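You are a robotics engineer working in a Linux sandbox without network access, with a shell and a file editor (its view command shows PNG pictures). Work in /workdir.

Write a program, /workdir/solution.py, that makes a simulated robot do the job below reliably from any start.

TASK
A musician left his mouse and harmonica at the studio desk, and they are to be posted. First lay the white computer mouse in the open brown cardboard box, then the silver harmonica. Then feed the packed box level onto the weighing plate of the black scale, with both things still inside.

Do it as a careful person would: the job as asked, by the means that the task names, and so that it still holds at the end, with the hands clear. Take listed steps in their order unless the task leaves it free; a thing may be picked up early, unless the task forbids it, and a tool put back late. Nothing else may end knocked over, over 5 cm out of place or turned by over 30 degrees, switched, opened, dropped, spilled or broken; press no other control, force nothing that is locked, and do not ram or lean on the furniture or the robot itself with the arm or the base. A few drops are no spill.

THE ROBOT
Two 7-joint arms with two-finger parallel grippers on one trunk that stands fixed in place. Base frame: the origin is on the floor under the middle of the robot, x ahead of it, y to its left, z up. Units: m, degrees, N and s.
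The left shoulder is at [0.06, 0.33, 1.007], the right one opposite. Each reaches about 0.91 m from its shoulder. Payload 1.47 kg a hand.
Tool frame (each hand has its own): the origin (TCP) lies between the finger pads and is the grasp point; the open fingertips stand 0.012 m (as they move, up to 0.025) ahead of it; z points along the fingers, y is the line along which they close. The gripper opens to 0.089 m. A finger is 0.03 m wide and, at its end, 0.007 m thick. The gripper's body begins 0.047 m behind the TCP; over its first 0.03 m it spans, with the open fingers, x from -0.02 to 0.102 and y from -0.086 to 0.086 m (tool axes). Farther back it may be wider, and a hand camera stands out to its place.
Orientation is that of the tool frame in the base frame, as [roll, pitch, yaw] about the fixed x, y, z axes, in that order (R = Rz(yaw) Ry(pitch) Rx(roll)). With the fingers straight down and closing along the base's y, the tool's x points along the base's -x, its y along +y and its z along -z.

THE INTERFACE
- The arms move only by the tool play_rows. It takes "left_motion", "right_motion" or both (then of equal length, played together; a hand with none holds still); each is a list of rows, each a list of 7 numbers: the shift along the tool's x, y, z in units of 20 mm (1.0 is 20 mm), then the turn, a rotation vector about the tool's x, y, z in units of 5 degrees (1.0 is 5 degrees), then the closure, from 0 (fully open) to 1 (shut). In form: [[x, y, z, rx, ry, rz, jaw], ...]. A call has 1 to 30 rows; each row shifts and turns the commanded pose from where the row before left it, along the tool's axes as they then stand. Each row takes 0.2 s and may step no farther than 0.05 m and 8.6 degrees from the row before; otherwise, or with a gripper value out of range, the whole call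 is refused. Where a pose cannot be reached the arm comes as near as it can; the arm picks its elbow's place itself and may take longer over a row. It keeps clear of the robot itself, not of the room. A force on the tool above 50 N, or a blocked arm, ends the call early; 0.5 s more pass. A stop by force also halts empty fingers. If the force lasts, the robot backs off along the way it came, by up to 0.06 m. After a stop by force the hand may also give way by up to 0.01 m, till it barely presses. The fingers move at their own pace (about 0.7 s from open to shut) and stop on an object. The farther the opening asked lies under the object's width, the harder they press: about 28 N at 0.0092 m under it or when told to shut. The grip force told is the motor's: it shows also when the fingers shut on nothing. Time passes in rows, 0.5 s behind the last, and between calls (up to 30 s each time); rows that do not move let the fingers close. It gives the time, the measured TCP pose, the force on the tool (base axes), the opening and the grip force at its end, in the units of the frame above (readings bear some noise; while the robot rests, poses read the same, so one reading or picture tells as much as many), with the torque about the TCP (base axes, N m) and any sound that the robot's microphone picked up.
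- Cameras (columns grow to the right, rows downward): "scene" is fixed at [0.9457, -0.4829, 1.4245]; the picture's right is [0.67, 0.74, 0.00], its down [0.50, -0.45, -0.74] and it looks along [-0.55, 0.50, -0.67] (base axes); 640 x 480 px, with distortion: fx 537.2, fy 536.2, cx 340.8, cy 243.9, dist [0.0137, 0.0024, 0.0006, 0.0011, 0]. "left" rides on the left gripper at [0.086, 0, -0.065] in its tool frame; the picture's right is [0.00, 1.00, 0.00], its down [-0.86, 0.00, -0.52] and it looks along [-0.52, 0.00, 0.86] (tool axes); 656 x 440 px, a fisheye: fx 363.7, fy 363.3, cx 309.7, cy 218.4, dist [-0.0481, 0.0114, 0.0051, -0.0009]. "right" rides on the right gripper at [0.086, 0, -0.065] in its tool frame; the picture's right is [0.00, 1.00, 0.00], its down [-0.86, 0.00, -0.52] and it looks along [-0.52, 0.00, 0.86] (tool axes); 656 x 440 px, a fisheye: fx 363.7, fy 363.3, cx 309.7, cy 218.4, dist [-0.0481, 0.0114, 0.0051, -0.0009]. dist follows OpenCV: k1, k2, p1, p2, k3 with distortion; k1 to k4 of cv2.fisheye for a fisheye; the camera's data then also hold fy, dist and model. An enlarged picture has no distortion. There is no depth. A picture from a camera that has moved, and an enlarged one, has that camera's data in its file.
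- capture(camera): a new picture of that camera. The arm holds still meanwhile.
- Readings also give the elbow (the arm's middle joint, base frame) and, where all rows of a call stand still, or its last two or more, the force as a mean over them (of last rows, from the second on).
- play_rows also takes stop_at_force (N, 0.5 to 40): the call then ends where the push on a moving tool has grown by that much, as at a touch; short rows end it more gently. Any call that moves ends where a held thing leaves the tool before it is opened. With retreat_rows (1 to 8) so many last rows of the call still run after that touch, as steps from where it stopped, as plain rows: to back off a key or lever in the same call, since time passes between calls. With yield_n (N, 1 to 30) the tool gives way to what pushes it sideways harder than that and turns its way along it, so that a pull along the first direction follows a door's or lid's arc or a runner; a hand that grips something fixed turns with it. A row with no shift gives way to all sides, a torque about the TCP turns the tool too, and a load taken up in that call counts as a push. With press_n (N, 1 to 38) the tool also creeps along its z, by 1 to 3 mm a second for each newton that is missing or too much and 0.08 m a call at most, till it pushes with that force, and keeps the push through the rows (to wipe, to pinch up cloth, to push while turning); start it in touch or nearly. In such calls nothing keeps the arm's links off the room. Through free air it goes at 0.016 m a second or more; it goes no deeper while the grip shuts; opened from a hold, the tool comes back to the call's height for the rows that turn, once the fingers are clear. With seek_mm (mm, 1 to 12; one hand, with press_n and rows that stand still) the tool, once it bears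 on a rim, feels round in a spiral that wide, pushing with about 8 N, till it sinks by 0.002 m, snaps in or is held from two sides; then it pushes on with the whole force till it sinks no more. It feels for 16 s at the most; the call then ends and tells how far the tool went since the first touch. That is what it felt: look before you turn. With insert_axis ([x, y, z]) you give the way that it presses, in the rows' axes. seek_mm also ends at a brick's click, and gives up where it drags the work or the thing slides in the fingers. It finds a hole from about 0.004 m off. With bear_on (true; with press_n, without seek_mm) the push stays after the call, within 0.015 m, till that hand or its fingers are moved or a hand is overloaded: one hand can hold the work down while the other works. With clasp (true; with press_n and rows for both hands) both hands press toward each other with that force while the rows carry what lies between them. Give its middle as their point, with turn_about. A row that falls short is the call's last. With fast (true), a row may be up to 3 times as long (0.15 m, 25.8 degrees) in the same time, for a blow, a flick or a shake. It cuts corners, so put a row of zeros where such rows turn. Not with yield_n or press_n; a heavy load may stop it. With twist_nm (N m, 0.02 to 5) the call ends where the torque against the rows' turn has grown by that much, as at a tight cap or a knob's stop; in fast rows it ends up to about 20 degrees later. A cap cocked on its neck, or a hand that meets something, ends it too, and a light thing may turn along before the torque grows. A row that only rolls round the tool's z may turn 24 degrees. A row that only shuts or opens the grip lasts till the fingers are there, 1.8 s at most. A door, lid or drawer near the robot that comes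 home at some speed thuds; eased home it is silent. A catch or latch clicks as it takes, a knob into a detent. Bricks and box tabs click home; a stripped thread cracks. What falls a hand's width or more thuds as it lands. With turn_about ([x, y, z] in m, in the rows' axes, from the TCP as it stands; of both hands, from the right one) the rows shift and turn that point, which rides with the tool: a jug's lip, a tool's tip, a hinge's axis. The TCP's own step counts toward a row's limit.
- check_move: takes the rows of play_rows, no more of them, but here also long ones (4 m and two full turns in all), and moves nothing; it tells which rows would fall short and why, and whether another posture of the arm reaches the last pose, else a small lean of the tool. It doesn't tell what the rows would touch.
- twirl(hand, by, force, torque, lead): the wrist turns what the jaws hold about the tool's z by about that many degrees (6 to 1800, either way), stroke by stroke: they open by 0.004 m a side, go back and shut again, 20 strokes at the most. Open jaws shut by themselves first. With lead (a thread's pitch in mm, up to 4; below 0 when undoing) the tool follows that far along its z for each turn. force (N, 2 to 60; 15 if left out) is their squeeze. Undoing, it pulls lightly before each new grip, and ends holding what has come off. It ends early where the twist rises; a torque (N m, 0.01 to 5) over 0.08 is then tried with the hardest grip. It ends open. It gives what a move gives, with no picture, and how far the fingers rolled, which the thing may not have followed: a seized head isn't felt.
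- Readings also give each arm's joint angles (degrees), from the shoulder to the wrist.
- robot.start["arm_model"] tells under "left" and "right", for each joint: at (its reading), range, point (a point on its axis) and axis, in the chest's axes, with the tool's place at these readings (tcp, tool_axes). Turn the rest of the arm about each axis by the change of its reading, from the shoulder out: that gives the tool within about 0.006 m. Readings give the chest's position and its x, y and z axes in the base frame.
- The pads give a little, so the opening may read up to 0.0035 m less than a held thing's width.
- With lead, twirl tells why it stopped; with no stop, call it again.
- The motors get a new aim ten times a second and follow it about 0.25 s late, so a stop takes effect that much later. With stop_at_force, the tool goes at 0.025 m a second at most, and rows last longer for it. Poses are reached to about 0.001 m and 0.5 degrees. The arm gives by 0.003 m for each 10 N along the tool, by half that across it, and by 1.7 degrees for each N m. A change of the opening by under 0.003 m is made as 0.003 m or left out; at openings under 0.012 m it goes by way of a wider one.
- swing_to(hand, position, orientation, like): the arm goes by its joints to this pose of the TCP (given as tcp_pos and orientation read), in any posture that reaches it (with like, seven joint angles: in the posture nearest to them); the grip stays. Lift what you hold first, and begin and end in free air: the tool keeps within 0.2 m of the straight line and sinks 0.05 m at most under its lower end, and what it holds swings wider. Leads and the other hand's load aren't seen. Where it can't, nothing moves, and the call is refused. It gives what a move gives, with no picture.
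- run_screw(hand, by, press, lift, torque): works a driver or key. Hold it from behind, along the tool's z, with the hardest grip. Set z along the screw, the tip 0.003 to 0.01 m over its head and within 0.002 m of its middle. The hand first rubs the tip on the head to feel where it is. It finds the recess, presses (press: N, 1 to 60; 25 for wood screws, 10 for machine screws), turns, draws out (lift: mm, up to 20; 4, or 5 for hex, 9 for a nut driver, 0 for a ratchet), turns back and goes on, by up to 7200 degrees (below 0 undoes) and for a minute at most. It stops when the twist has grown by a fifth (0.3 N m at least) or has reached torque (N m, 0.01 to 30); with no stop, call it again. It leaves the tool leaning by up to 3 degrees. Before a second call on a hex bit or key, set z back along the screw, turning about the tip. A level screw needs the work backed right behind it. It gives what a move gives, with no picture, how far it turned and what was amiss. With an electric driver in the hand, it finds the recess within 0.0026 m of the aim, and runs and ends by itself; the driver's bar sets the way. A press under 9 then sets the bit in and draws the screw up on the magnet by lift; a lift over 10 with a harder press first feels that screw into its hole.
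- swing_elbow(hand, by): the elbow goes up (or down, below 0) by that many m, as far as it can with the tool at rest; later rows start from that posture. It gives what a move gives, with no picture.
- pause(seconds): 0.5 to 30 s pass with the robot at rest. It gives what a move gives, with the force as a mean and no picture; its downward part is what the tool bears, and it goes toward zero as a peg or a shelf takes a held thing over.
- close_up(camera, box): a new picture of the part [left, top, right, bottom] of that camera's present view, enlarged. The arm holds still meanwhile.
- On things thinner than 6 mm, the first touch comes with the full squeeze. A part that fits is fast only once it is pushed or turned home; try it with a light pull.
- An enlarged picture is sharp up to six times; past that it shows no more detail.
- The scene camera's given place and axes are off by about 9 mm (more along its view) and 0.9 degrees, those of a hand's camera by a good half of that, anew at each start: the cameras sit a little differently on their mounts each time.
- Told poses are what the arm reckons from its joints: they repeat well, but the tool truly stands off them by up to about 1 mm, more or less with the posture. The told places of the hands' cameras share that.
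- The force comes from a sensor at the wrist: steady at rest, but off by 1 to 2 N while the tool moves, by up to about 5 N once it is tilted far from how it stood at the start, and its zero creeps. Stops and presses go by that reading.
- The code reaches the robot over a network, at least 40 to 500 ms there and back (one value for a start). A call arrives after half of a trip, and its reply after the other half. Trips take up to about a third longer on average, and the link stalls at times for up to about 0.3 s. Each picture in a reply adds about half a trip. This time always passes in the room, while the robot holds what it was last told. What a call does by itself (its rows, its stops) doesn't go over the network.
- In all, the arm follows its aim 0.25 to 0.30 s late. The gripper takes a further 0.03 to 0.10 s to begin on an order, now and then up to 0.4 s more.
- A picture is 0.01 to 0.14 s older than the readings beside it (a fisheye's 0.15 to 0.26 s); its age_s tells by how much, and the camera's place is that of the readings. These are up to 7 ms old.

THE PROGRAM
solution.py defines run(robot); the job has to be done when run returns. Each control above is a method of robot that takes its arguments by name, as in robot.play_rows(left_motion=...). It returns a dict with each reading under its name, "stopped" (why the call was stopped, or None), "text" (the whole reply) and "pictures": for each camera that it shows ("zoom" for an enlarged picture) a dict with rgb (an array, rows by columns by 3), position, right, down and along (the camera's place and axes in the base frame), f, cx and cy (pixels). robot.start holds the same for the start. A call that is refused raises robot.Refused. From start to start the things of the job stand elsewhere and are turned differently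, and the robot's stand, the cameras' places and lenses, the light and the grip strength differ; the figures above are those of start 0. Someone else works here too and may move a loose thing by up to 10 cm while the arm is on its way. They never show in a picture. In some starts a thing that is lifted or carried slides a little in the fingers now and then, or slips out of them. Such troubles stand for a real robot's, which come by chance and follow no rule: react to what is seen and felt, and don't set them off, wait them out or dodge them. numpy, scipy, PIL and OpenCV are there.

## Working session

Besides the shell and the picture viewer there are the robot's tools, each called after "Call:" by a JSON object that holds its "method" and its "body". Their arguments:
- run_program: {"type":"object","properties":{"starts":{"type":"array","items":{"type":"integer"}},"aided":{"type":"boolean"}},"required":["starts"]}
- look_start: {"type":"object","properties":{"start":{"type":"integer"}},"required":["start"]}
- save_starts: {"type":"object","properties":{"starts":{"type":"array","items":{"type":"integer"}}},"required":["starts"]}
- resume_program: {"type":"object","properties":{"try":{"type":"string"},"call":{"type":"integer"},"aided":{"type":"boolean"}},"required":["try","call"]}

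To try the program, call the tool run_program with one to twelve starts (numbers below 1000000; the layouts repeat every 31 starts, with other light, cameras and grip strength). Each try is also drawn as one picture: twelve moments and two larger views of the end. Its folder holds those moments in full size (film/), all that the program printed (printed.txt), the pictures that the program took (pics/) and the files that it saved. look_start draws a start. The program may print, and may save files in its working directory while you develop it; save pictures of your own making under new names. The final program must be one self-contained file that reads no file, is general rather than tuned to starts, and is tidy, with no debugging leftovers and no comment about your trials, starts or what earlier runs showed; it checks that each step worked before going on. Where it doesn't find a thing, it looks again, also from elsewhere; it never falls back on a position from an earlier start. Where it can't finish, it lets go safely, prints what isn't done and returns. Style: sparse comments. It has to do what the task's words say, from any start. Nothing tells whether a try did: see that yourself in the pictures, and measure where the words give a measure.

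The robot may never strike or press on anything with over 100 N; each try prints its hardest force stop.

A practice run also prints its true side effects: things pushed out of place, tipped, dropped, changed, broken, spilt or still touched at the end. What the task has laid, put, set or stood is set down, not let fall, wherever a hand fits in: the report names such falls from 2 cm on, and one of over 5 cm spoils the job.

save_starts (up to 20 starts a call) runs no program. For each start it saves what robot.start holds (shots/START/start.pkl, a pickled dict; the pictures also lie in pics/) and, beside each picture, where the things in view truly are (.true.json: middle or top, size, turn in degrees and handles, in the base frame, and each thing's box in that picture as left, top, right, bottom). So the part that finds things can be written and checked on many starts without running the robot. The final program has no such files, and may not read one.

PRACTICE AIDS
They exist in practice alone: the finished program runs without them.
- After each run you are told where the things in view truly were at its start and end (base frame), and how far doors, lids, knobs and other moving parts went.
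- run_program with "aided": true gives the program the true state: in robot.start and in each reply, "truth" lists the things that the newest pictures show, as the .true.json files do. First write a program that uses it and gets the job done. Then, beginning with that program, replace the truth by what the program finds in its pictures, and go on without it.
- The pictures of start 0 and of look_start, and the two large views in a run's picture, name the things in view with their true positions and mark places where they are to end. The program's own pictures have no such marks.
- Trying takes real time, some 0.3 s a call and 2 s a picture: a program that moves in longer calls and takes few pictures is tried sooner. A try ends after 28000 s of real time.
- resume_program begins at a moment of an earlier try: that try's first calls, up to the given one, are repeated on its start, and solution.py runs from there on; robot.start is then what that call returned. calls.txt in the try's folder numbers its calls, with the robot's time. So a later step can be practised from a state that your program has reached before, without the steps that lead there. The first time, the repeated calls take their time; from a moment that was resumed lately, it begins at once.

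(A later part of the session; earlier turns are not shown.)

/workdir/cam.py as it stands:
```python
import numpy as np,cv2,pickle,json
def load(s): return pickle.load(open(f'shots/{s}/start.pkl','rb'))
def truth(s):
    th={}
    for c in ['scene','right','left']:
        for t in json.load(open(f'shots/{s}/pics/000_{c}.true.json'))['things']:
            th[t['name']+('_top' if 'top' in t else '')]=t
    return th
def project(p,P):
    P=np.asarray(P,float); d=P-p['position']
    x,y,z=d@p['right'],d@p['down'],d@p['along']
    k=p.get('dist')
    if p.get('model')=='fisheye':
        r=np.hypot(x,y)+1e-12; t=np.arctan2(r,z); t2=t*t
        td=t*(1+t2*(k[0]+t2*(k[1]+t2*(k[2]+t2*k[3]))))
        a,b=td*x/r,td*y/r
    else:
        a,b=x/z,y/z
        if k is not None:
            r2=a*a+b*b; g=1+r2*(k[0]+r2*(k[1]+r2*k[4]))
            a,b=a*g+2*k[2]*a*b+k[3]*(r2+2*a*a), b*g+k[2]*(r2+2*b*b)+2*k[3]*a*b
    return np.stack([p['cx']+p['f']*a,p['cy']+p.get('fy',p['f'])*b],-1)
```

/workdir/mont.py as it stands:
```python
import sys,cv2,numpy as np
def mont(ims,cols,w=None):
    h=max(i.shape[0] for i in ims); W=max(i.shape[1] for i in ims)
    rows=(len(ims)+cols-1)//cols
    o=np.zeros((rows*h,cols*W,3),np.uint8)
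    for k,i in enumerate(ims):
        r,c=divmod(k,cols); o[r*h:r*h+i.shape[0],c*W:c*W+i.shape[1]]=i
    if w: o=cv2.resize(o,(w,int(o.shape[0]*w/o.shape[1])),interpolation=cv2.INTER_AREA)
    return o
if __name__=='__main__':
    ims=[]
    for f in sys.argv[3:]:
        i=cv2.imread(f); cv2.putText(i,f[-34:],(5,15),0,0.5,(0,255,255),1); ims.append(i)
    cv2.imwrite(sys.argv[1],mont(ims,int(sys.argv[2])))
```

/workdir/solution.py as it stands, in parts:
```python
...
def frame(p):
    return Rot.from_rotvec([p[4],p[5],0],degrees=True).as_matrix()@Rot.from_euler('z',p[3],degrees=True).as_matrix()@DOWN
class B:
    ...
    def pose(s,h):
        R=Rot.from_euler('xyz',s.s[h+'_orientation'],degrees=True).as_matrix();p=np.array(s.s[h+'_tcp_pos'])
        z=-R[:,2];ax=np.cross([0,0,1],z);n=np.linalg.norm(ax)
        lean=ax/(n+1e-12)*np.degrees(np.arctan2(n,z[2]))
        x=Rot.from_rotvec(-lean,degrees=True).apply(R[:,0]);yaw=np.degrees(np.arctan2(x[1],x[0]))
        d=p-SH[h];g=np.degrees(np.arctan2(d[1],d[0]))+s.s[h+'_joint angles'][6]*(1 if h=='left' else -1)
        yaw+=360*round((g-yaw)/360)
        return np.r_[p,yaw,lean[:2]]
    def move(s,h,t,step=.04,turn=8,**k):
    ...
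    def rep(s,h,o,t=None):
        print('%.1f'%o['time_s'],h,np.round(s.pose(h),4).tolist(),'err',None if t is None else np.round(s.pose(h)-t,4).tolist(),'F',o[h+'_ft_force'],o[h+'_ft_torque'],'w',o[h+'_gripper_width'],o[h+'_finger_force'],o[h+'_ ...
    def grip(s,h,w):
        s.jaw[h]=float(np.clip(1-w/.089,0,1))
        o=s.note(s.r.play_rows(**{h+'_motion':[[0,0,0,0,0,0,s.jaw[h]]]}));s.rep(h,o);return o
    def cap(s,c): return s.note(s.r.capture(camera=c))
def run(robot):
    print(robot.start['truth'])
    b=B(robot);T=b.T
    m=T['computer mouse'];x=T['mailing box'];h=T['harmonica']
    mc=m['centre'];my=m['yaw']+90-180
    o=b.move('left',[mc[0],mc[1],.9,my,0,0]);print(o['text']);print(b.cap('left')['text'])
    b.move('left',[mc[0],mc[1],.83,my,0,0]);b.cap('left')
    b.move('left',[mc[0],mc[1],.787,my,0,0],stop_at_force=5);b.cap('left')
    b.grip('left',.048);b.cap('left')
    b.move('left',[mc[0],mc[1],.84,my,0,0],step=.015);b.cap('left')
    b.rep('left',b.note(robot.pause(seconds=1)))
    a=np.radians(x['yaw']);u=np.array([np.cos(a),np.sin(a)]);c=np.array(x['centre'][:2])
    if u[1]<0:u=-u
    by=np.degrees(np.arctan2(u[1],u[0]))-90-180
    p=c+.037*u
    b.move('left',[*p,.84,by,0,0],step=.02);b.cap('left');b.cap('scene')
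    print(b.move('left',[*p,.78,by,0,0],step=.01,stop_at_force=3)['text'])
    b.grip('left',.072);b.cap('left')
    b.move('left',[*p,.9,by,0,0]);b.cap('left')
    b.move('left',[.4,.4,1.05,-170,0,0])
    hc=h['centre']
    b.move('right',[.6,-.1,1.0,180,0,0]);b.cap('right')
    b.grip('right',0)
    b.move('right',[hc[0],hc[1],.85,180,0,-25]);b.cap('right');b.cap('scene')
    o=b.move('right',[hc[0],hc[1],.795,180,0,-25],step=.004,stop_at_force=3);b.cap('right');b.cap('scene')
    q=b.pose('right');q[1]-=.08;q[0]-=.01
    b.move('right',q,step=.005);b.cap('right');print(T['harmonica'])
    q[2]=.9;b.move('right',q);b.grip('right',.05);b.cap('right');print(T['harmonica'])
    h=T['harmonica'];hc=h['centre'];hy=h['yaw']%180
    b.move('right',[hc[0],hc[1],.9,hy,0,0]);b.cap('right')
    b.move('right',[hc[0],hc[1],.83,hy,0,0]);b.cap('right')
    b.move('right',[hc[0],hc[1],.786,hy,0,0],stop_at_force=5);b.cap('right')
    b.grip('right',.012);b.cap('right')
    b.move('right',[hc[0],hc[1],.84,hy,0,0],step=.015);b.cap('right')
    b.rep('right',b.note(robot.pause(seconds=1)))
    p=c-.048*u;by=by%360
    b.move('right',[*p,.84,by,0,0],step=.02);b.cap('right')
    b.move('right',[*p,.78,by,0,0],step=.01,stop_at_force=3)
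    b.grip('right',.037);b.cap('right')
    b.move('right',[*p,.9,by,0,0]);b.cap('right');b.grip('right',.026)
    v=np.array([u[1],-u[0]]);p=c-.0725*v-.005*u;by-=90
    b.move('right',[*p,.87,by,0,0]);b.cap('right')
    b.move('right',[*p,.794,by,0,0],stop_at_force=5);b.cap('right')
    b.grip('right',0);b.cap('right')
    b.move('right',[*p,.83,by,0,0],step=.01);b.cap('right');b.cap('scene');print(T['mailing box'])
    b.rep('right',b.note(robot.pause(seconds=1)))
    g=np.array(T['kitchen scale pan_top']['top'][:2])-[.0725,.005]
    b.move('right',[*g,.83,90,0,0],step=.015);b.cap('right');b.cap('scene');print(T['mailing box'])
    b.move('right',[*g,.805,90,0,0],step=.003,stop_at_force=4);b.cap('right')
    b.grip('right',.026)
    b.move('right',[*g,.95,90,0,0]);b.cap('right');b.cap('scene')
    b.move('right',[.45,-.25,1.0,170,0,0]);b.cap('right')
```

View /workdir/v/a.png

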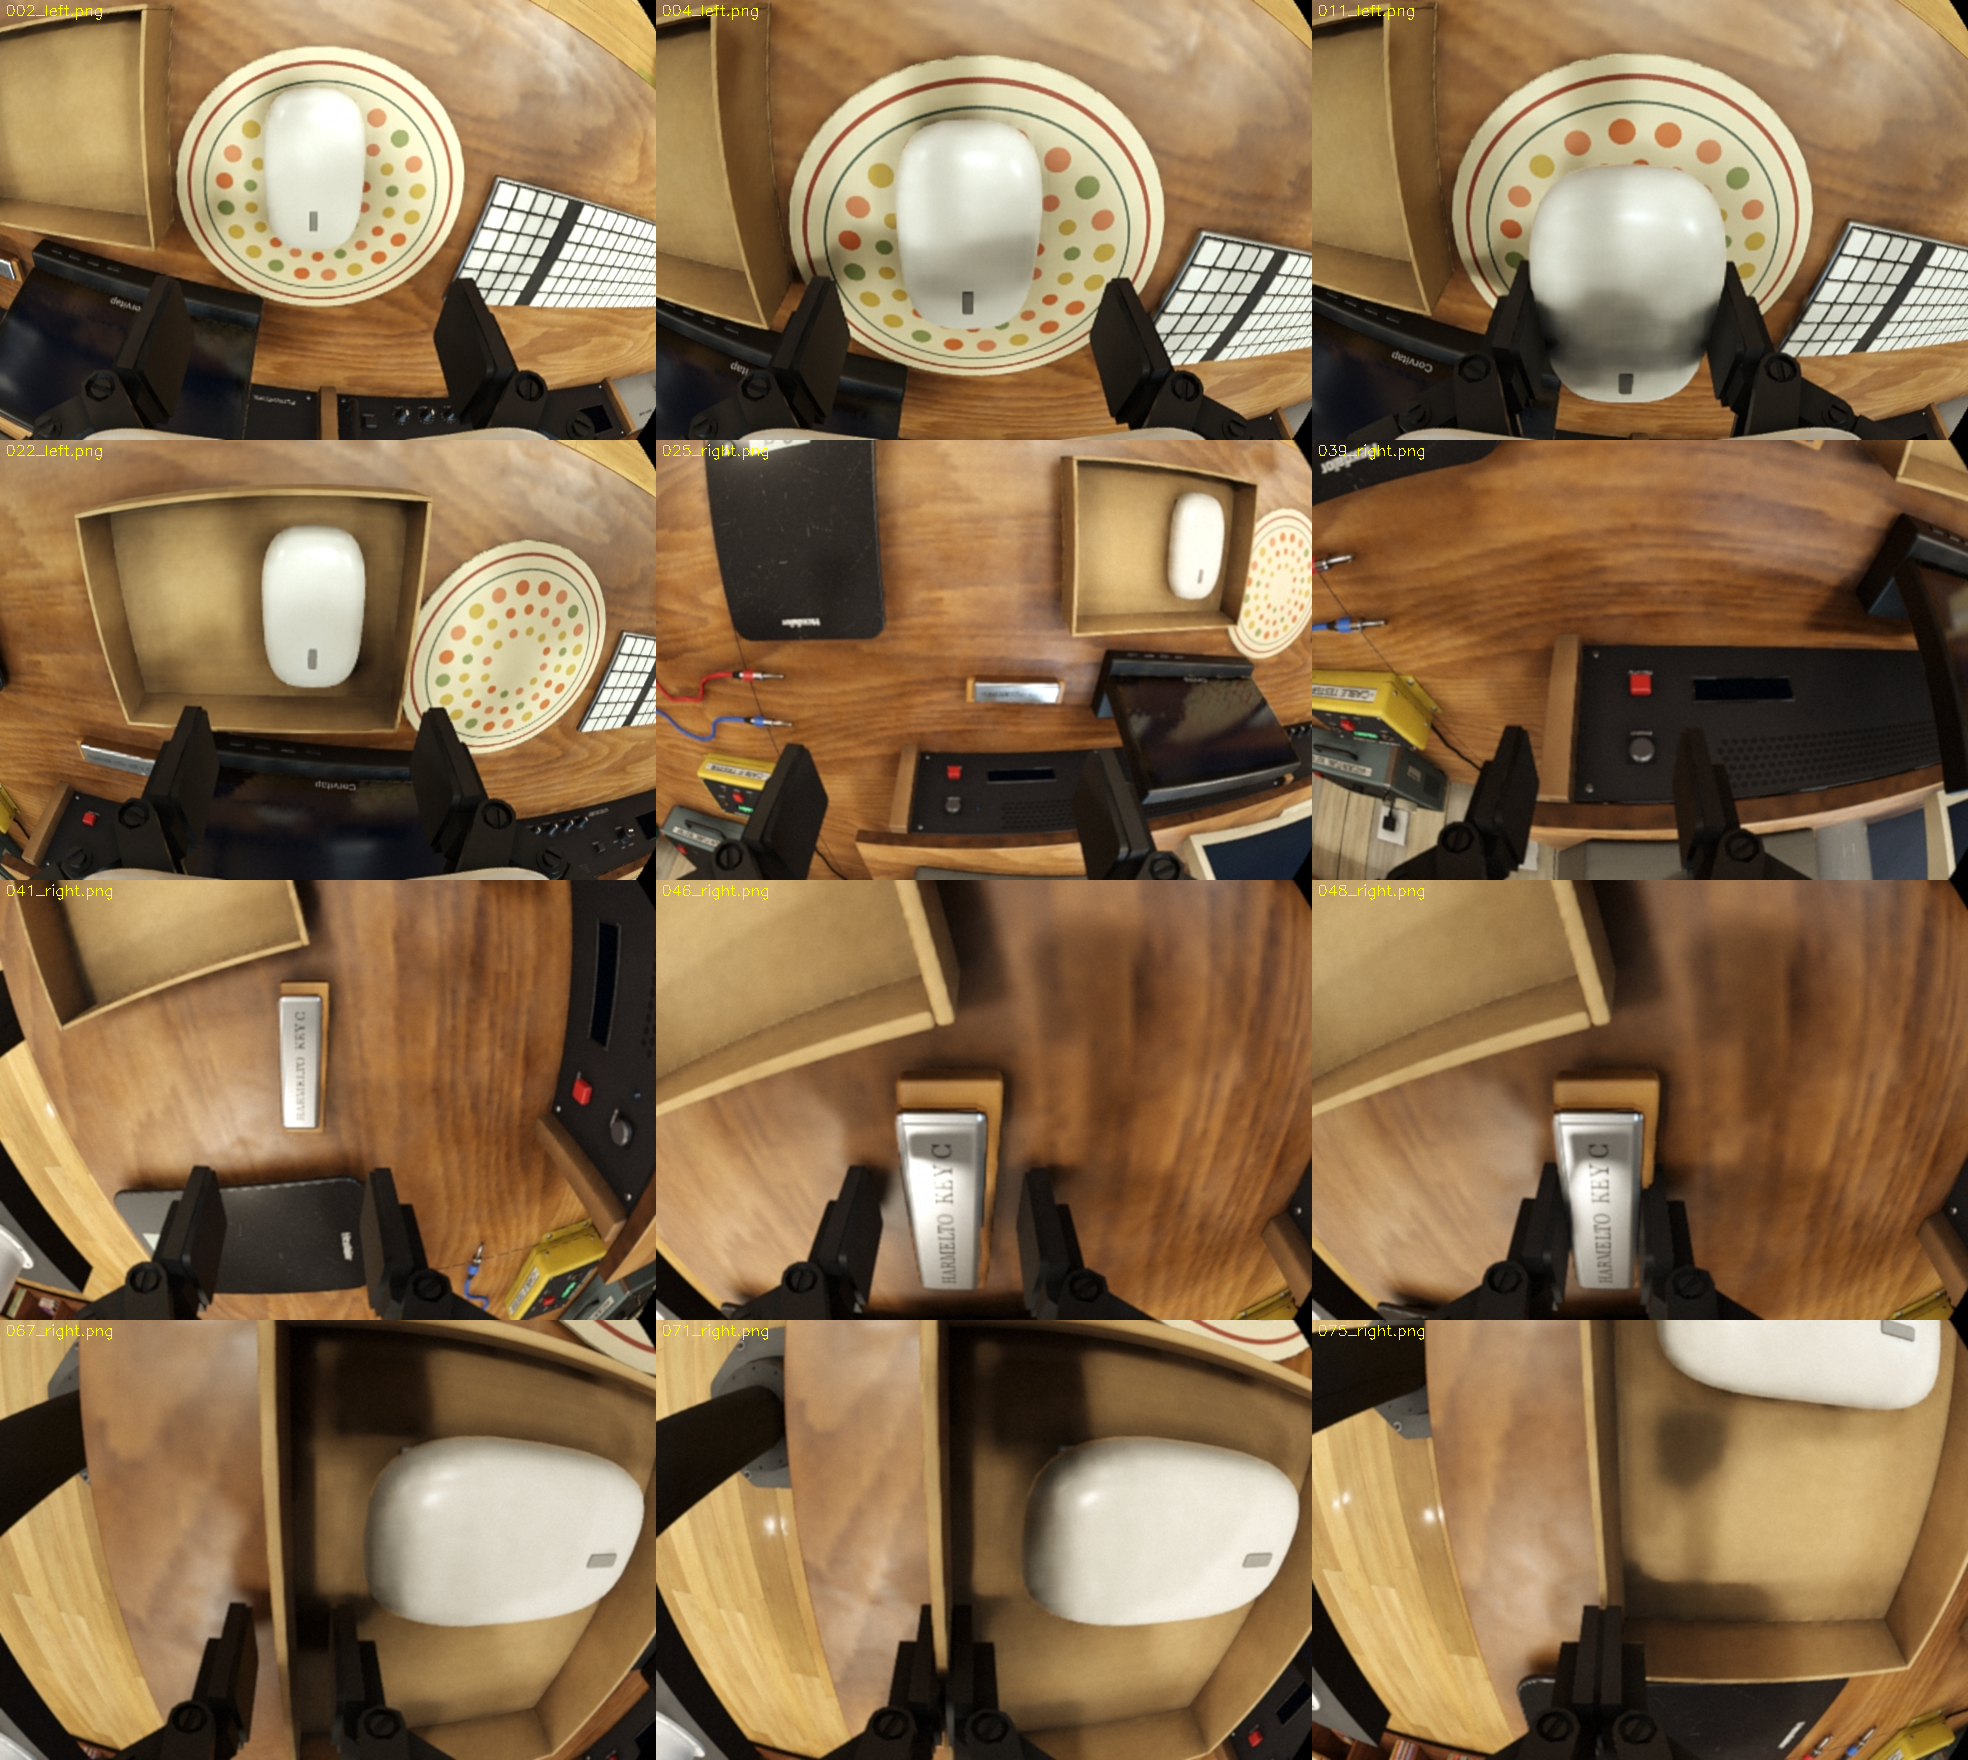

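```bash
cd /workdir; python3 - <<'E'
s=open('solution.py').read()
s=s[:s.index('def run(')]
s=s.replace("""print('%.1f'%o['time_s'],h,np.round(s.pose(h),4).tolist(),'err',None if t is None else np.round(s.pose(h)-t,4).tolist(),'F',o[h+'_ft_force'],o[h+'_ft_torque'],'w',o[h+'_gripper_width'],o[h+'_finger_force'],o[h+'_joint angles'],o['stopped'],list(o['pictures']))""",
"""if o['stopped'] or t is None: print('%.1f'%o['time_s'],h[0],np.round(s.pose(h)[:3],4).tolist(),'F',o[h+'_ft_force'],'w',o[h+'_gripper_width'],o[h+'_finger_force'],(o['stopped'] or '')[:70])""")
open('base.py','w').write(s)
s+='''
def run(robot):
    b=B(robot);T=b.T
    def show(n):
        b.cap('right');t=T[n];print('   ',n,t['centre'],t['yaw'],t['tilt'])
    b.move('left',[.4,.4,1.05,-170,0,0])
    b.grip('right',0)
    for i in range(2):
        hc=T['harmonica']['centre']
        b.move('right',[hc[0],hc[1],.85,170,0,-20]);show('harmonica')
    for F,d in [(3,(-.0,-.04)),(5,(.04,0))]:
        hc=T['harmonica']['centre']
        b.move('right',[hc[0]+.005,hc[1],.82,170,0,-20])
        o=b.move('right',[hc[0]+.005,hc[1],.795,170,0,-20],step=.002,stop_at_force=F)
        q=b.pose('right');q[:2]+=d;q[2]-=.001
        o=b.move('right',q,step=.005);b.rep('right',o);show('harmonica')
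        q[2]=.85;b.move('right',q);show('harmonica')
    for i in range(4):
        b.grip('right',.05)
        h=T['harmonica'];hc=h['centre'];hy=h['yaw']%180
        b.move('right',[hc[0],hc[1],.83,hy,0,0])
        b.move('right',[hc[0],hc[1],.784,hy,0,0],stop_at_force=5)
        b.grip('right',.012)
        o=b.move('right',[hc[0],hc[1],.835,hy,0,0],step=.015);show('harmonica')
        if o['stopped']:continue
        for dy in (-.1,0):
            o=b.move('right',[hc[0],hc[1]+dy,.835,hy,0,0],step=.015);show('harmonica')
            if o['stopped']:break
        if o['stopped']:continue
        b.move('right',[hc[0],hc[1],.78,hy,0,0],stop_at_force=3)
        b.grip('right',.05)
        b.move('right',[hc[0],hc[1],.84,hy,0,0]);show('harmonica')
    for i in range(3):
        x=T['mailing box']
        a=np.radians(x['yaw']);u=np.array([np.cos(a),np.sin(a)]);c=np.array(x['centre'][:2])
        if u[1]<0:u=-u
        by=np.degrees(np.arctan2(u[1],u[0]))
        v=np.array([u[1],-u[0]]);p=c-.0725*v
        b.grip('right',.026)
        b.move('right',[*p,.85,by,0,0])
        b.move('right',[*p,.794,by,0,0],stop_at_force=5)
        b.grip('right',0)
        o=b.move('right',[*p,.824,by,0,0],step=.01);show('mailing box')
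        if o['stopped']:continue
        for dy in (-.1,0):
            o=b.move('right',[p[0],p[1]+dy,.824,by,0,0],step=.015);show('mailing box')
            if o['stopped']:break
        if o['stopped']:
            q=b.pose('right');q[2]=.86;b.move('right',q);continue
        b.move('right',[*p,.79,by,0,0],stop_at_force=4)
        b.grip('right',.026)
        b.move('right',[*p,.85,by,0,0]);show('mailing box')
'''
open('solution.py','w').write(s)
E
```

```text
(no output)
```

Call:
{"method": "run_program", "body": {"starts": [0], "aided": true}}

```text
start 0: the program ran to its end; ended at 153 s after 116 calls; force stops 0; side effects: none; picture: runs/004_start0/film.png
truly, at the start (base frame, m): computer mouse middle [0.565, 0.275, 0.776], turned -78.0 degrees; mailing box top [0.561, 0.084, 0.763], turned -85.0 degrees; harmonica middle [0.72, -0.043, 0.769], turned 88.0 degrees; mailing box middle [0.561, 0.084, 0.78], turned -85.0 degrees; kitchen scale pan top [0.568, -0.25, 0.778], turned -90.0 degrees; round mouse pad middle [0.587, 0.285, 0.761], turned -90.0 degrees; small video monitor middle [0.717, 0.152, 0.838], turned -92.0 degrees; kitchen scale tare button middle [0.464, -0.305, 0.779], slid to -0.0 (shut 0.0, open 0.002); kitchen scale middle [0.55, -0.25, 0.769], turned -90.0 degrees; modeller power button middle [0.814, 0.392, 0.799], slid to -0.0 (shut 0.0, open 0.003); modeller level knob middle [0.809, 0.431, 0.789], turned to 135.0 degrees (shut 0.0, open 270.0)
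truly, at the end (base frame, m): computer mouse middle [0.565, 0.275, 0.776], turned -78.0 degrees; mailing box top [0.532, 0.01, 0.763], turned -84.0 degrees; harmonica middle [0.728, -0.07, 0.769], turned 88.0 degrees; mailing box middle [0.532, 0.01, 0.78], turned -84.0 degrees; kitchen scale pan top [0.568, -0.25, 0.778], turned -90.0 degrees; kitchen scale middle [0.55, -0.25, 0.769], turned -90.0 degrees; small video monitor middle [0.713, 0.16, 0.838], turned -94.0 degrees; kitchen scale tare button middle [0.464, -0.305, 0.779], slid to -0.0 (shut 0.0, open 0.002); round mouse pad middle [0.587, 0.285, 0.761], turned -90.0 degrees; computer power button middle [0.814, -0.106, 0.844], slid to -0.0 (shut 0.0, open 0.003); computer record button middle [0.814, -0.106, 0.797], slid to -0.0 (shut 0.0, open 0.003); computer keyboard middle [0.588, 0.612, 0.765], turned -87.0 degrees; first red patch lead plug middle [0.71, -0.323, 0.766], turned -1.0 degrees
truly, parts that move: kitchen scale tare button slides from 0 (shut) to 2 (open) mm: -0 at the start, -0 to -0 on the way, -0 at the end; modeller power button slides from 0 (shut) to 3 (open) mm: -0 at the start, -0 to -0 on the way, -0 at the end; modeller level knob turns from 0 (shut) to 270 (open) degrees: 135 at the start, 135 to 135 on the way, 135 at the end; computer power button slides from 0 (shut) to 3 (open) mm: -0 at the start, -0 to -0 on the way, -0 at the end; computer record button slides from 0 (shut) to 3 (open) mm: -0 at the start, -0 to -0 on the way, -0 at the end; cable tester test button slides from 0 (shut) to 3 (open) mm: -0 at the start, -0 to -0 on the way, -0 at the end
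.0 r [0.7273, -0.07, 0.7857] F [0.0, 0.0, 0.4] w 0.05 0.1 
    harmonica [0.727, -0.07, 0.769] 88.0 0
67.1 r [0.7267, -0.0699, 0.8403] F [0.1, 0.3, 0.2] w 0.05 0.1 
72.2 r [0.7271, -0.0698, 0.7852] F [1.2, 0.2, 2.7] w 0.0248 27.8 
    harmonica [0.727, -0.07, 0.817] 88.0 0
    harmonica [0.728, -0.169, 0.818] 88.0 0
    harmonica [0.727, -0.07, 0.818] 88.0 0
81.5 r [0.7277, -0.0697, 0.7852] F [-0.4, 0.1, 0.5] w 0.0248 27.6 stopped in row 2 (right hand): the force on the tool changed by as muc
82.8 r [0.7277, -0.0697, 0.7852] F [-0.4, 0.2, 0.3] w 0.05 0.0 
    harmonica [0.728, -0.07, 0.769] 88.0 0
85.0 r [0.7265, -0.0702, 0.8401] F [-0.2, 0.1, 0.2] w 0.05 0.1 
89.8 r [0.7287, -0.0703, 0.7855] F [-0.1, 0.0, 2.6] w 0.0248 27.7 
    harmonica [0.728, -0.069, 0.818] 88.0 0
    harmonica [0.729, -0.17, 0.818] 88.0 0
    harmonica [0.727, -0.07, 0.819] 88.0 0
99.2 r [0.7282, -0.0697, 0.7857] F [-0.1, -0.4, 0.6] w 0.0248 27.9 stopped in row 2 (right hand): the force on the tool changed by as muc
100.5 r [0.7283, -0.0698, 0.7857] F [0.1, -0.2, 0.1] w 0.05 0.0 
    harmonica [0.728, -0.07, 0.769] 88.0 0
103.0 r [0.7278, -0.0701, 0.8397] F [-0.2, 0.0, 0.2] w 0.026 0.2 
109.5 r [0.4893, 0.0783, 0.794] F [0.0, 0.2, 0.3] w 0.0 22.4 
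    mailing box [0.529, 0.01, 0.78] -84.0 0
    mailing box [0.529, 0.01, 0.78] -84.0 0
    mailing box [0.529, 0.01, 0.78] -84.0 0
118.7 r [0.4888, 0.0778, 0.7901] F [0.0, 0.0, 0.2] w 0.026 0.0 
    mailing box [0.529, 0.01, 0.78] -84.0 0
120.8 r [0.489, 0.0779, 0.8505] F [-0.1, 0.4, 0.0] w 0.026 0.0 
126.0 r [0.457, 0.0033, 0.7941] F [0.1, -0.3, 0.0] w 0.0028 25.2 
    mailing box [0.53, 0.009, 0.809] -84.0 0
    mailing box [0.53, -0.09, 0.809] -84.0 2
    mailing box [0.529, 0.01, 0.81] -84.0 1
134.3 r [0.4568, 0.0028, 0.7972] F [-0.2, 0.1, 0.6] w 0.0028 25.2 stopped in row 1 (right hand): the force on the tool changed by as muc
135.4 r [0.4572, 0.0029, 0.797] F [0.0, 0.3, 0.3] w 0.026 0.0 
    mailing box [0.53, 0.01, 0.78] -84.0 0
137.5 r [0.4566, 0.0019, 0.8504] F [-0.1, 0.2, 0.2] w 0.026 0.1 
142.6 r [0.4571, 0.0026, 0.7937] F [0.1, 0.1, 0.0] w 0.0028 24.4 
    mailing box [0.531, 0.009, 0.81] -84.0 0
    mailing box [0.532, -0.091, 0.809] -84.0 0
    mailing box [0.531, 0.01, 0.805] -84.0 0
150.9 r [0.4587, 0.0029, 0.7987] F [0.0, 0.3, 0.2] w 0.0028 25.0 stopped in row 1 (right hand): the force on the tool changed by as muc
151.9 r [0.4579, 0.0021, 0.7989] F [-0.3, 0.1, 0.2] w 0.026 0.1 
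    mailing box [0.532, 0.01, 0.78] -84.0 0
```

```bash
cd /workdir; head -32 runs/004_start0/printed.txt | cut -c1-140
```

```text
3.1 r [0.3792, -0.0973, 1.079] F [0.1, 0.1, 0.2] w 0.0 22.1 
    harmonica [0.72, -0.043, 0.769] 88.0 0
    harmonica [0.72, -0.043, 0.769] 88.0 0
13.2 r [0.7261, -0.0427, 0.8062] F [-0.2, 0.0, 0.2] w 0.0 23.1 stopped in row 10 (right hand): the force on the tool changed by as mu
15.7 r [0.7251, -0.082, 0.8062] F [0.5, 1.0, 2.1] w 0.0 22.4 
    harmonica [0.72, -0.069, 0.769] 88.0 0
    harmonica [0.72, -0.07, 0.769] 88.0 0
22.5 r [0.7257, -0.0696, 0.806] F [-0.3, -0.4, 0.8] w 0.0 21.9 stopped in row 11 (right hand): the force on the tool changed by as mu
25.0 r [0.7656, -0.0705, 0.805] F [-0.6, 0.0, -0.2] w 0.0 22.4 
    harmonica [0.727, -0.07, 0.769] 88.0 0
    harmonica [0.727, -0.07, 0.769] 88.0 0
27.7 r [0.7654, -0.0695, 0.8507] F [-0.1, 0.0, -0.4] w 0.05 0.0 
35.5 r [0.7274, -0.0698, 0.7852] F [-1.3, -0.9, 3.4] w 0.0252 28.1 
    harmonica [0.726, -0.071, 0.817] 88.0 1
    harmonica [0.727, -0.169, 0.818] 88.0 0
    harmonica [0.728, -0.071, 0.818] 88.0 0
45.1 r [0.727, -0.0701, 0.7853] F [0.0, -0.2, 0.2] w 0.0248 27.8 stopped in row 2 (right hand): the force on the tool changed by as muc
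46.2 r [0.727, -0.0701, 0.7853] F [-0.1, -0.1, -0.1] w 0.05 0.0 
    harmonica [0.727, -0.07, 0.769] 88.0 0
48.3 r [0.7271, -0.0697, 0.84] F [0.1, 0.4, 0.5] w 0.05 0.0 
53.8 r [0.7274, -0.0699, 0.7853] F [0.5, 0.5, 2.6] w 0.0248 27.4 
    harmonica [0.726, -0.07, 0.818] 88.0 0
    harmonica [0.727, -0.171, 0.819] 88.0 0
    harmonica [0.727, -0.069, 0.819] 88.0 0
63.7 r [0.7273, -0.07, 0.7857] F [-0.2, 0.1, 0.6] w 0.0248 27.9 stopped in row 2 (right hand): the force on the tool changed by as muc
65.0 r [0.7273, -0.07, 0.7857] F [0.0, 0.0, 0.4] w 0.05 0.1 
    harmonica [0.727, -0.07, 0.769] 88.0 0
67.1 r [0.7267, -0.0699, 0.8403] F [0.1, 0.3, 0.2] w 0.05 0.1 
72.2 r [0.7271, -0.0698, 0.7852] F [1.2, 0.2, 2.7] w 0.0248 27.8 
    harmonica [0.727, -0.07, 0.817] 88.0 0
    harmonica [0.728, -0.169, 0.818] 88.0 0
    harmonica [0.727, -0.07, 0.818] 88.0 0
```

```bash
cd /workdir; python3 - <<'E'
s=open('base.py').read()
s+='''
def run(robot):
    b=B(robot);T=b.T
    def show(n,tag=''):
        b.cap('right');b.cap('scene');t=T[n];m=T['small video monitor'];print('   ',tag,n,t['centre'],t['yaw'],t['tilt'],'mon',m['centre'],m['yaw'])
    b.move('left',[.4,.4,1.05,-170,0,0])
    b.grip('right',0)
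    for i in range(2):
        hc=T['harmonica']['centre']
        b.move('right',[hc[0],hc[1],.85,170,0,-20]);show('harmonica')
    for F,d in [(3,(-.0,-.06)),(5,(.05,0)),(5,(-.06,0)),(8,(.02,.033))]:
        hc=T['harmonica']['centre']
        b.move('right',[hc[0]+.005,hc[1],.82,170,0,-20])
        o=b.move('right',[hc[0]+.005,hc[1],.795,170,0,-20],step=.002,stop_at_force=2)
        q=b.pose('right');ax=(frame(q).T@[0,0,-1]).tolist()
        b.rep('right',robot.play_rows(right_motion=[[0,0,0,0,0,0,1]]*4,press_n=F,insert_axis=ax))
        q[:2]+=d
        o=b.move('right',q,step=.005,press_n=F,insert_axis=ax);b.rep('right',o);show('harmonica',d)
        q[2]=.85;b.move('right',q);show('harmonica')
    b.grip('right',.05)
    h=T['harmonica'];hc=h['centre'];hy=h['yaw']%180
    b.move('right',[hc[0],hc[1],.83,hy,0,0]);show('harmonica','above')
    b.move('right',[hc[0],hc[1],.786,hy,0,0],stop_at_force=5);show('harmonica','down')
    b.grip('right',.012)
    o=b.move('right',[hc[0],hc[1],.835,hy,0,0],step=.015);show('harmonica')
'''
open('solution.py','w').write(s)
E
```

```text
(no output)
```

Call:
{"method": "run_program", "body": {"starts": [0], "aided": true}}

```text
start 0: the program ran to its end; ended at 59 s after 55 calls; force stops 0; side effects: none; picture: runs/005_start0/film.png
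truly, at the start (base frame, m): computer mouse middle [0.565, 0.275, 0.776], turned -78.0 degrees; mailing box top [0.561, 0.084, 0.763], turned -85.0 degrees; harmonica middle [0.72, -0.043, 0.769], turned 88.0 degrees; mailing box middle [0.561, 0.084, 0.78], turned -85.0 degrees; kitchen scale pan top [0.568, -0.25, 0.778], turned -90.0 degrees; round mouse pad middle [0.587, 0.285, 0.761], turned -90.0 degrees; small video monitor middle [0.717, 0.152, 0.838], turned -92.0 degrees; kitchen scale tare button middle [0.464, -0.305, 0.779], slid to -0.0 (shut 0.0, open 0.002); kitchen scale middle [0.55, -0.25, 0.769], turned -90.0 degrees; modeller power button middle [0.814, 0.392, 0.799], slid to -0.0 (shut 0.0, open 0.003); modeller level knob middle [0.809, 0.431, 0.789], turned to 135.0 degrees (shut 0.0, open 270.0)
truly, at the end (base frame, m): computer mouse middle [0.565, 0.275, 0.776], turned -78.0 degrees; mailing box top [0.561, 0.087, 0.763], turned -84.0 degrees; harmonica middle [0.637, -0.046, 0.772], turned 95.0 degrees; mailing box middle [0.561, 0.087, 0.78], turned -84.0 degrees; kitchen scale pan top [0.568, -0.25, 0.778], turned -90.0 degrees; computer power button middle [0.814, -0.106, 0.844], slid to -0.0 (shut 0.0, open 0.003); computer record button middle [0.814, -0.106, 0.797], slid to -0.0 (shut 0.0, open 0.003); small video monitor middle [0.717, 0.152, 0.838], turned -92.0 degrees; kitchen scale middle [0.55, -0.25, 0.769], turned -90.0 degrees; first red patch lead plug middle [0.71, -0.323, 0.766], turned -1.0 degrees; first blue patch lead plug middle [0.78, -0.333, 0.766], turned -1.0 degrees; kitchen scale tare button middle [0.464, -0.305, 0.779], slid to -0.0 (shut 0.0, open 0.002); round mouse pad middle [0.587, 0.285,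 0.761], turned -90.0 degrees; computer keyboard middle [0.588, 0.612, 0.765], turned -87.0 degrees; right monitor speaker middle [0.991, -0.075, 1.092], turned -104.0 degrees; cable tester test button middle [0.892, -0.42, 0.814], slid to -0.0 (shut 0.0, open 0.003)
truly, parts that move: kitchen scale tare button slides from 0 (shut) to 2 (open) mm: -0 at the start, -0 to -0 on the way, -0 at the end; modeller power button slides from 0 (shut) to 3 (open) mm: -0 at the start, -0 to -0 on the way, -0 at the end; modeller level knob turns from 0 (shut) to 270 (open) degrees: 135 at the start, 135 to 135 on the way, 135 at the end; computer power button slides from 0 (shut) to 3 (open) mm: -0 at the start, -0 to -0 on the way, -0 at the end; computer record button slides from 0 (shut) to 3 (open) mm: -0 at the start, -0 to -0 on the way, -0 at the end; cable tester test button slides from 0 (shut) to 3 (open) mm: -0 at the start, -0 to -0 on the way, -0 at the end
3.1 r [0.3792, -0.0973, 1.079] F [0.1, 0.1, 0.2] w 0.0 22.1 
     harmonica [0.72, -0.043, 0.769] 88.0 0 mon [0.717, 0.152, 0.838] -92.0
     harmonica [0.72, -0.043, 0.769] 88.0 0 mon [0.717, 0.152, 0.838] -92.0
15.0 r [0.7258, -0.0428, 0.7955] F [-0.4, -0.2, 0.1] w 0.0 22.1 
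18.1 r [0.7251, -0.1027, 0.788] F [-0.3, 1.1, 2.6] w 0.0 22.2 
    (-0.0, -0.06) harmonica [0.643, -0.074, 0.769] 94.0 0 mon [0.717, 0.152, 0.838] -92.0
     harmonica [0.643, -0.074, 0.769] 94.0 0 mon [0.717, 0.152, 0.838] -92.0
23.8 r [0.6486, -0.0738, 0.8062] F [-0.7, -0.3, 0.7] w 0.0 22.1 stopped in row 9 (right hand): the force on the tool changed by as muc
25.2 r [0.6486, -0.0738, 0.8062] F [-1.4, -0.6, 5.2] w 0.0 23.0 
28.1 r [0.6989, -0.0738, 0.8062] F [-0.8, 0.1, 4.7] w 0.0 22.7 
    (0.05, 0) harmonica [0.692, -0.074, 0.769] 105.0 0 mon [0.717, 0.152, 0.838] -92.0
     harmonica [0.692, -0.074, 0.769] 105.0 0 mon [0.717, 0.152, 0.838] -92.0
33.5 r [0.6975, -0.0736, 0.8062] F [-0.4, -0.1, 0.3] w 0.0 22.3 stopped in row 9 (right hand): the force on the tool changed by as muc
35.2 r [0.6975, -0.0736, 0.8062] F [-1.2, 0.0, 5.6] w 0.0 22.4 
38.5 r [0.6383, -0.0742, 0.8061] F [1.1, -0.6, 4.2] w 0.0 23.1 
    (-0.06, 0) harmonica [0.637, -0.075, 0.769] 103.0 0 mon [0.717, 0.152, 0.838] -92.0
     harmonica [0.636, -0.075, 0.769] 103.0 0 mon [0.717, 0.152, 0.838] -92.0
43.6 r [0.6406, -0.0755, 0.8064] F [-0.2, 0.2, 0.3] w 0.0 22.3 stopped in row 9 (right hand): the force on the tool changed by as muc
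45.0 r [0.6406, -0.0755, 0.8064] F [-1.1, -1.2, 7.4] w 0.0 22.4 
47.3 r [0.6625, -0.0429, 0.806] F [-2.4, -3.0, 9.6] w 0.0 22.2 
    (0.02, 0.033) harmonica [0.658, -0.042, 0.769] 102.0 0 mon [0.717, 0.152, 0.838] -92.0
     harmonica [0.658, -0.042, 0.769] 102.0 0 mon [0.717, 0.152, 0.838] -92.0
50.5 r [0.6587, -0.0415, 0.8433] F [-0.1, -0.1, -0.5] w 0.05 0.0 
    above harmonica [0.658, -0.042, 0.769] 102.0 0 mon [0.717, 0.152, 0.838] -92.0
    down harmonica [0.658, -0.042, 0.769] 102.0 0 mon [0.717, 0.152, 0.838] -92.0
57.5 r [0.6581, -0.0418, 0.7862] F [0.0, 0.3, 0.4] w 0.0248 28.1 
59.0 r [0.6581, -0.0433, 0.8341] F [0.0, 0.0, -0.3] w 0.012 0.0 stopped in row 4 (right hand): the held thing left the tool; the comma
     harmonica [0.637, -0.046, 0.772] 95.0 90 mon [0.717, 0.152, 0.838] -92.0
```

```bash
cd /workdir; cat > gm.py <<'E'
import numpy as np
def tip(w): return 0.012-0.042+np.sqrt(0.055**2-(w/2-0.009)**2)
def slab(rings,step):
    pts=[]
    for a,b in zip(rings,rings[1:]):
        a,b=np.array(a),np.array(b)
        for t in np.linspace(0,1,int(np.abs(a-b).max()/step)+2):
            z,x0,x1,y0,y1=a+t*(b-a)
            xs=np.linspace(x0,x1,int((x1-x0)/step)+2);ys=np.linspace(y0,y1,int((y1-y0)/step)+2)
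            pts+=[(x,y,z) for x in xs for y in (y0,y1)]+[(x,y,z) for x in (x0,x1) for y in ys[1:-1]]
    return np.array(pts)
def hull(w):
    t,y=tip(w),w/2
    f=slab([(t,-.016,.016,y,y+.007),(t-.024,-.016,.016,y,y+.009),(t-.034,-.016,.016,y,y+.018),(t-.058,-.009,.009,y+.012,y+.042),(t-.068,-.009,.009,y+.012,y+.042),(-.095,-.009,.009,.03,.05)],.005)
    b=slab([(-.047,-.02,.02,-.045,.045),(-.09,-.03,.03,-.053,.053),(-.15,-.04,.04,-.048,.048),(-.27,-.045,.045,-.045,.045)],.015)
    k=slab([(-.075,-.062,-.03,-.018,.018),(-.125,-.062,-.03,-.018,.018)],.012)
    c=slab([(-.054,.092,.098,-.015,.015),(-.075,.072,.112,-.015,.015),(-.095,.065,.1,-.015,.015),(-.13,.035,.05,-.008,.008)],.012)
    return np.vstack([f,f*[1,-1,1],b,k,c])
E
python3 - <<'E'
from cam import *
from gm import *
from mont import mont
from scipy.spatial.transform import Rotation as Rot
ims=[]
for s,h in [(4,'left'),(6,'left'),(1,'left')]:
    st=load(s);p=st['pictures']['scene'];t=np.array(st[h+'_tcp_pos']);R=Rot.from_euler('xyz',st[h+'_orientation'],degrees=True).as_matrix()
    c=project(p,t+[0,0,0.07]);im=p['rgb'][:,:,::-1].copy()
    S=2.8
    M=np.array([[S,0,300-S*c[0]],[0,S,280-S*c[1]]])
    o=cv2.warpAffine(im,M,(656,560),flags=cv2.INTER_CUBIC)
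    for u in project(p,hull(.0888)@R.T+t):
        u=M@np.r_[u,1];cv2.circle(o,tuple(int(v) for v in u),1,(0,0,255),-1)
    ims.append(o)
for s,h in [(4,'right'),(5,'right'),(1,'left')]:
    st=load(s);p=st['pictures'][h];t=np.array(st[h+'_tcp_pos']);R=Rot.from_euler('xyz',st[h+'_orientation'],degrees=True).as_matrix()
    im=(255*(p['rgb'][:,:,::-1]/255.)**.55).astype(np.uint8)
    o=np.zeros((560,656,3),np.uint8)
    for k,(x0,sg) in enumerate([(110,-1),(420,1)]):
        S=3.5;M=np.array([[S,0,-S*x0],[0,S,-S*270]])
        q=cv2.warpAffine(im,M,(328,560),flags=cv2.INTER_CUBIC)
        P=np.array([(x,sg*y,z) for x in(-.015,.015) for y in (.0444,.0514) for z in (.011,-.027)])
        for u in project(p,P@R.T+t):
            u=M@np.r_[u,1];cv2.circle(q,tuple(int(v) for v in u),3,(0,0,255),-1)
        o[:,328*k:328*k+328]=q
    ims.append(o)
cv2.imwrite('v/a.png',mont(ims,3))
# colours
for s in range(0,31,3):
    st=load(s);T=truth(s);out=[]
    for h in ('left','right'):
        p=st['pictures'][h]
        def col(P):
            u=project(p,P);x,y=int(u[0]),int(u[1])
            if not(2<x<653 and 2<y<437): return None
            return np.median(p['rgb'][y-2:y+3,x-2:x+3].reshape(-1,3),0).astype(int).tolist()
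        sc=np.array(T['kitchen scale']['centre']);m=np.array(T['computer mouse']['centre'])
        print(s,h[0],'desk',col(sc+[-.0,-.14,-.009]) if h=='right' else col(m+[-.11,.05,-.016]),'box',col(T['mailing box_top']['top']),'mouse',col(m+[0,0,.013]),'pad',col(m+[.02,.07,-.013]),'harm',col(np.array(T['harmonica']['centre'])+[0,0,.009]),'scale',col(sc))
E
```

```text
0 l desk [150, 113, 77] box [187, 163, 109] mouse [197, 198, 182] pad [179, 163, 96] harm [100, 67, 36] scale None
0 r desk [145, 91, 41] box [204, 172, 115] mouse [216, 211, 194] pad [210, 195, 153] harm [164, 155, 157] scale [34, 29, 26]
3 l desk [163, 121, 80] box [181, 148, 90] mouse [214, 209, 187] pad [217, 202, 161] harm [107, 91, 77] scale None
3 r desk [126, 75, 35] box [172, 139, 85] mouse [198, 192, 175] pad [196, 182, 144] harm [85, 84, 79] scale [28, 24, 20]
6 l desk [153, 109, 73] box [163, 129, 76] mouse [208, 198, 180] pad [211, 196, 159] harm [44, 37, 27] scale None
6 r desk [158, 98, 48] box [181, 139, 81] mouse None pad None harm [33, 20, 12] scale [50, 42, 34]
9 l desk [149, 108, 76] box [187, 153, 99] mouse [195, 188, 174] pad [200, 184, 148] harm [111, 101, 93] scale None
9 r desk [152, 99, 47] box [192, 161, 103] mouse [190, 187, 169] pad [200, 197, 178] harm [213, 235, 241] scale [34, 32, 27]
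12 l desk [165, 138, 109] box [201, 182, 137] mouse [221, 227, 226] pad [211, 197, 126] harm [105, 110, 114] scale [43, 43, 44]
12 r desk [161, 111, 62] box [221, 192, 141] mouse [248, 247, 239] pad [239, 228, 187] harm [177, 190, 202] scale [50, 48, 46]
15 l desk [125, 85, 55] box [183, 156, 113] mouse [210, 211, 212] pad [209, 204, 188] harm [119, 101, 80] scale [38, 34, 36]
15 r desk [137, 86, 43] box [185, 152, 107] mouse None pad None harm [145, 139, 134] scale [38, 32, 32]
18 l desk [177, 138, 91] box [181, 158, 110] mouse [215, 216, 206] pad [214, 208, 173] harm [36, 32, 27] scale [32, 29, 25]
18 r desk [137, 89, 43] box [192, 167, 118] mouse [212, 214, 209] pad [208, 202, 171] harm [84, 86, 86] scale [38, 36, 33]
21 l desk [148, 99, 57] box [204, 169, 112] mouse [241, 234, 223] pad [236, 222, 183] harm [132, 112, 92] scale None
21 r desk [157, 109, 57] box [193, 159, 106] mouse None pad None harm [237, 238, 239] scale [42, 36, 32]
24 l desk [123, 88, 55] box [172, 149, 95] mouse [201, 206, 189] pad [180, 165, 87] harm [38, 39, 38] scale [33, 30, 27]
24 r desk [129, 80, 38] box [183, 152, 97] mouse [216, 214, 197] pad [207, 192, 138] harm [194, 205, 210] scale [35, 30, 26]
27 l desk [145, 99, 63] box [185, 151, 99] mouse [216, 211, 201] pad [219, 208, 175] harm [109, 91, 78] scale [25, 21, 19]
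27 r desk [108, 58, 24] box [170, 134, 85] mouse None pad None harm [95, 95, 96] scale [26, 20, 17]
30 l desk [137, 97, 60] box [173, 143, 96] mouse [214, 208, 200] pad [206, 193, 159] harm [121, 111, 101] scale None
30 r desk [142, 91, 44] box [190, 159, 107] mouse [232, 229, 221] pad [236, 233, 225] harm [104, 107, 110] scale [37, 32, 28]
```

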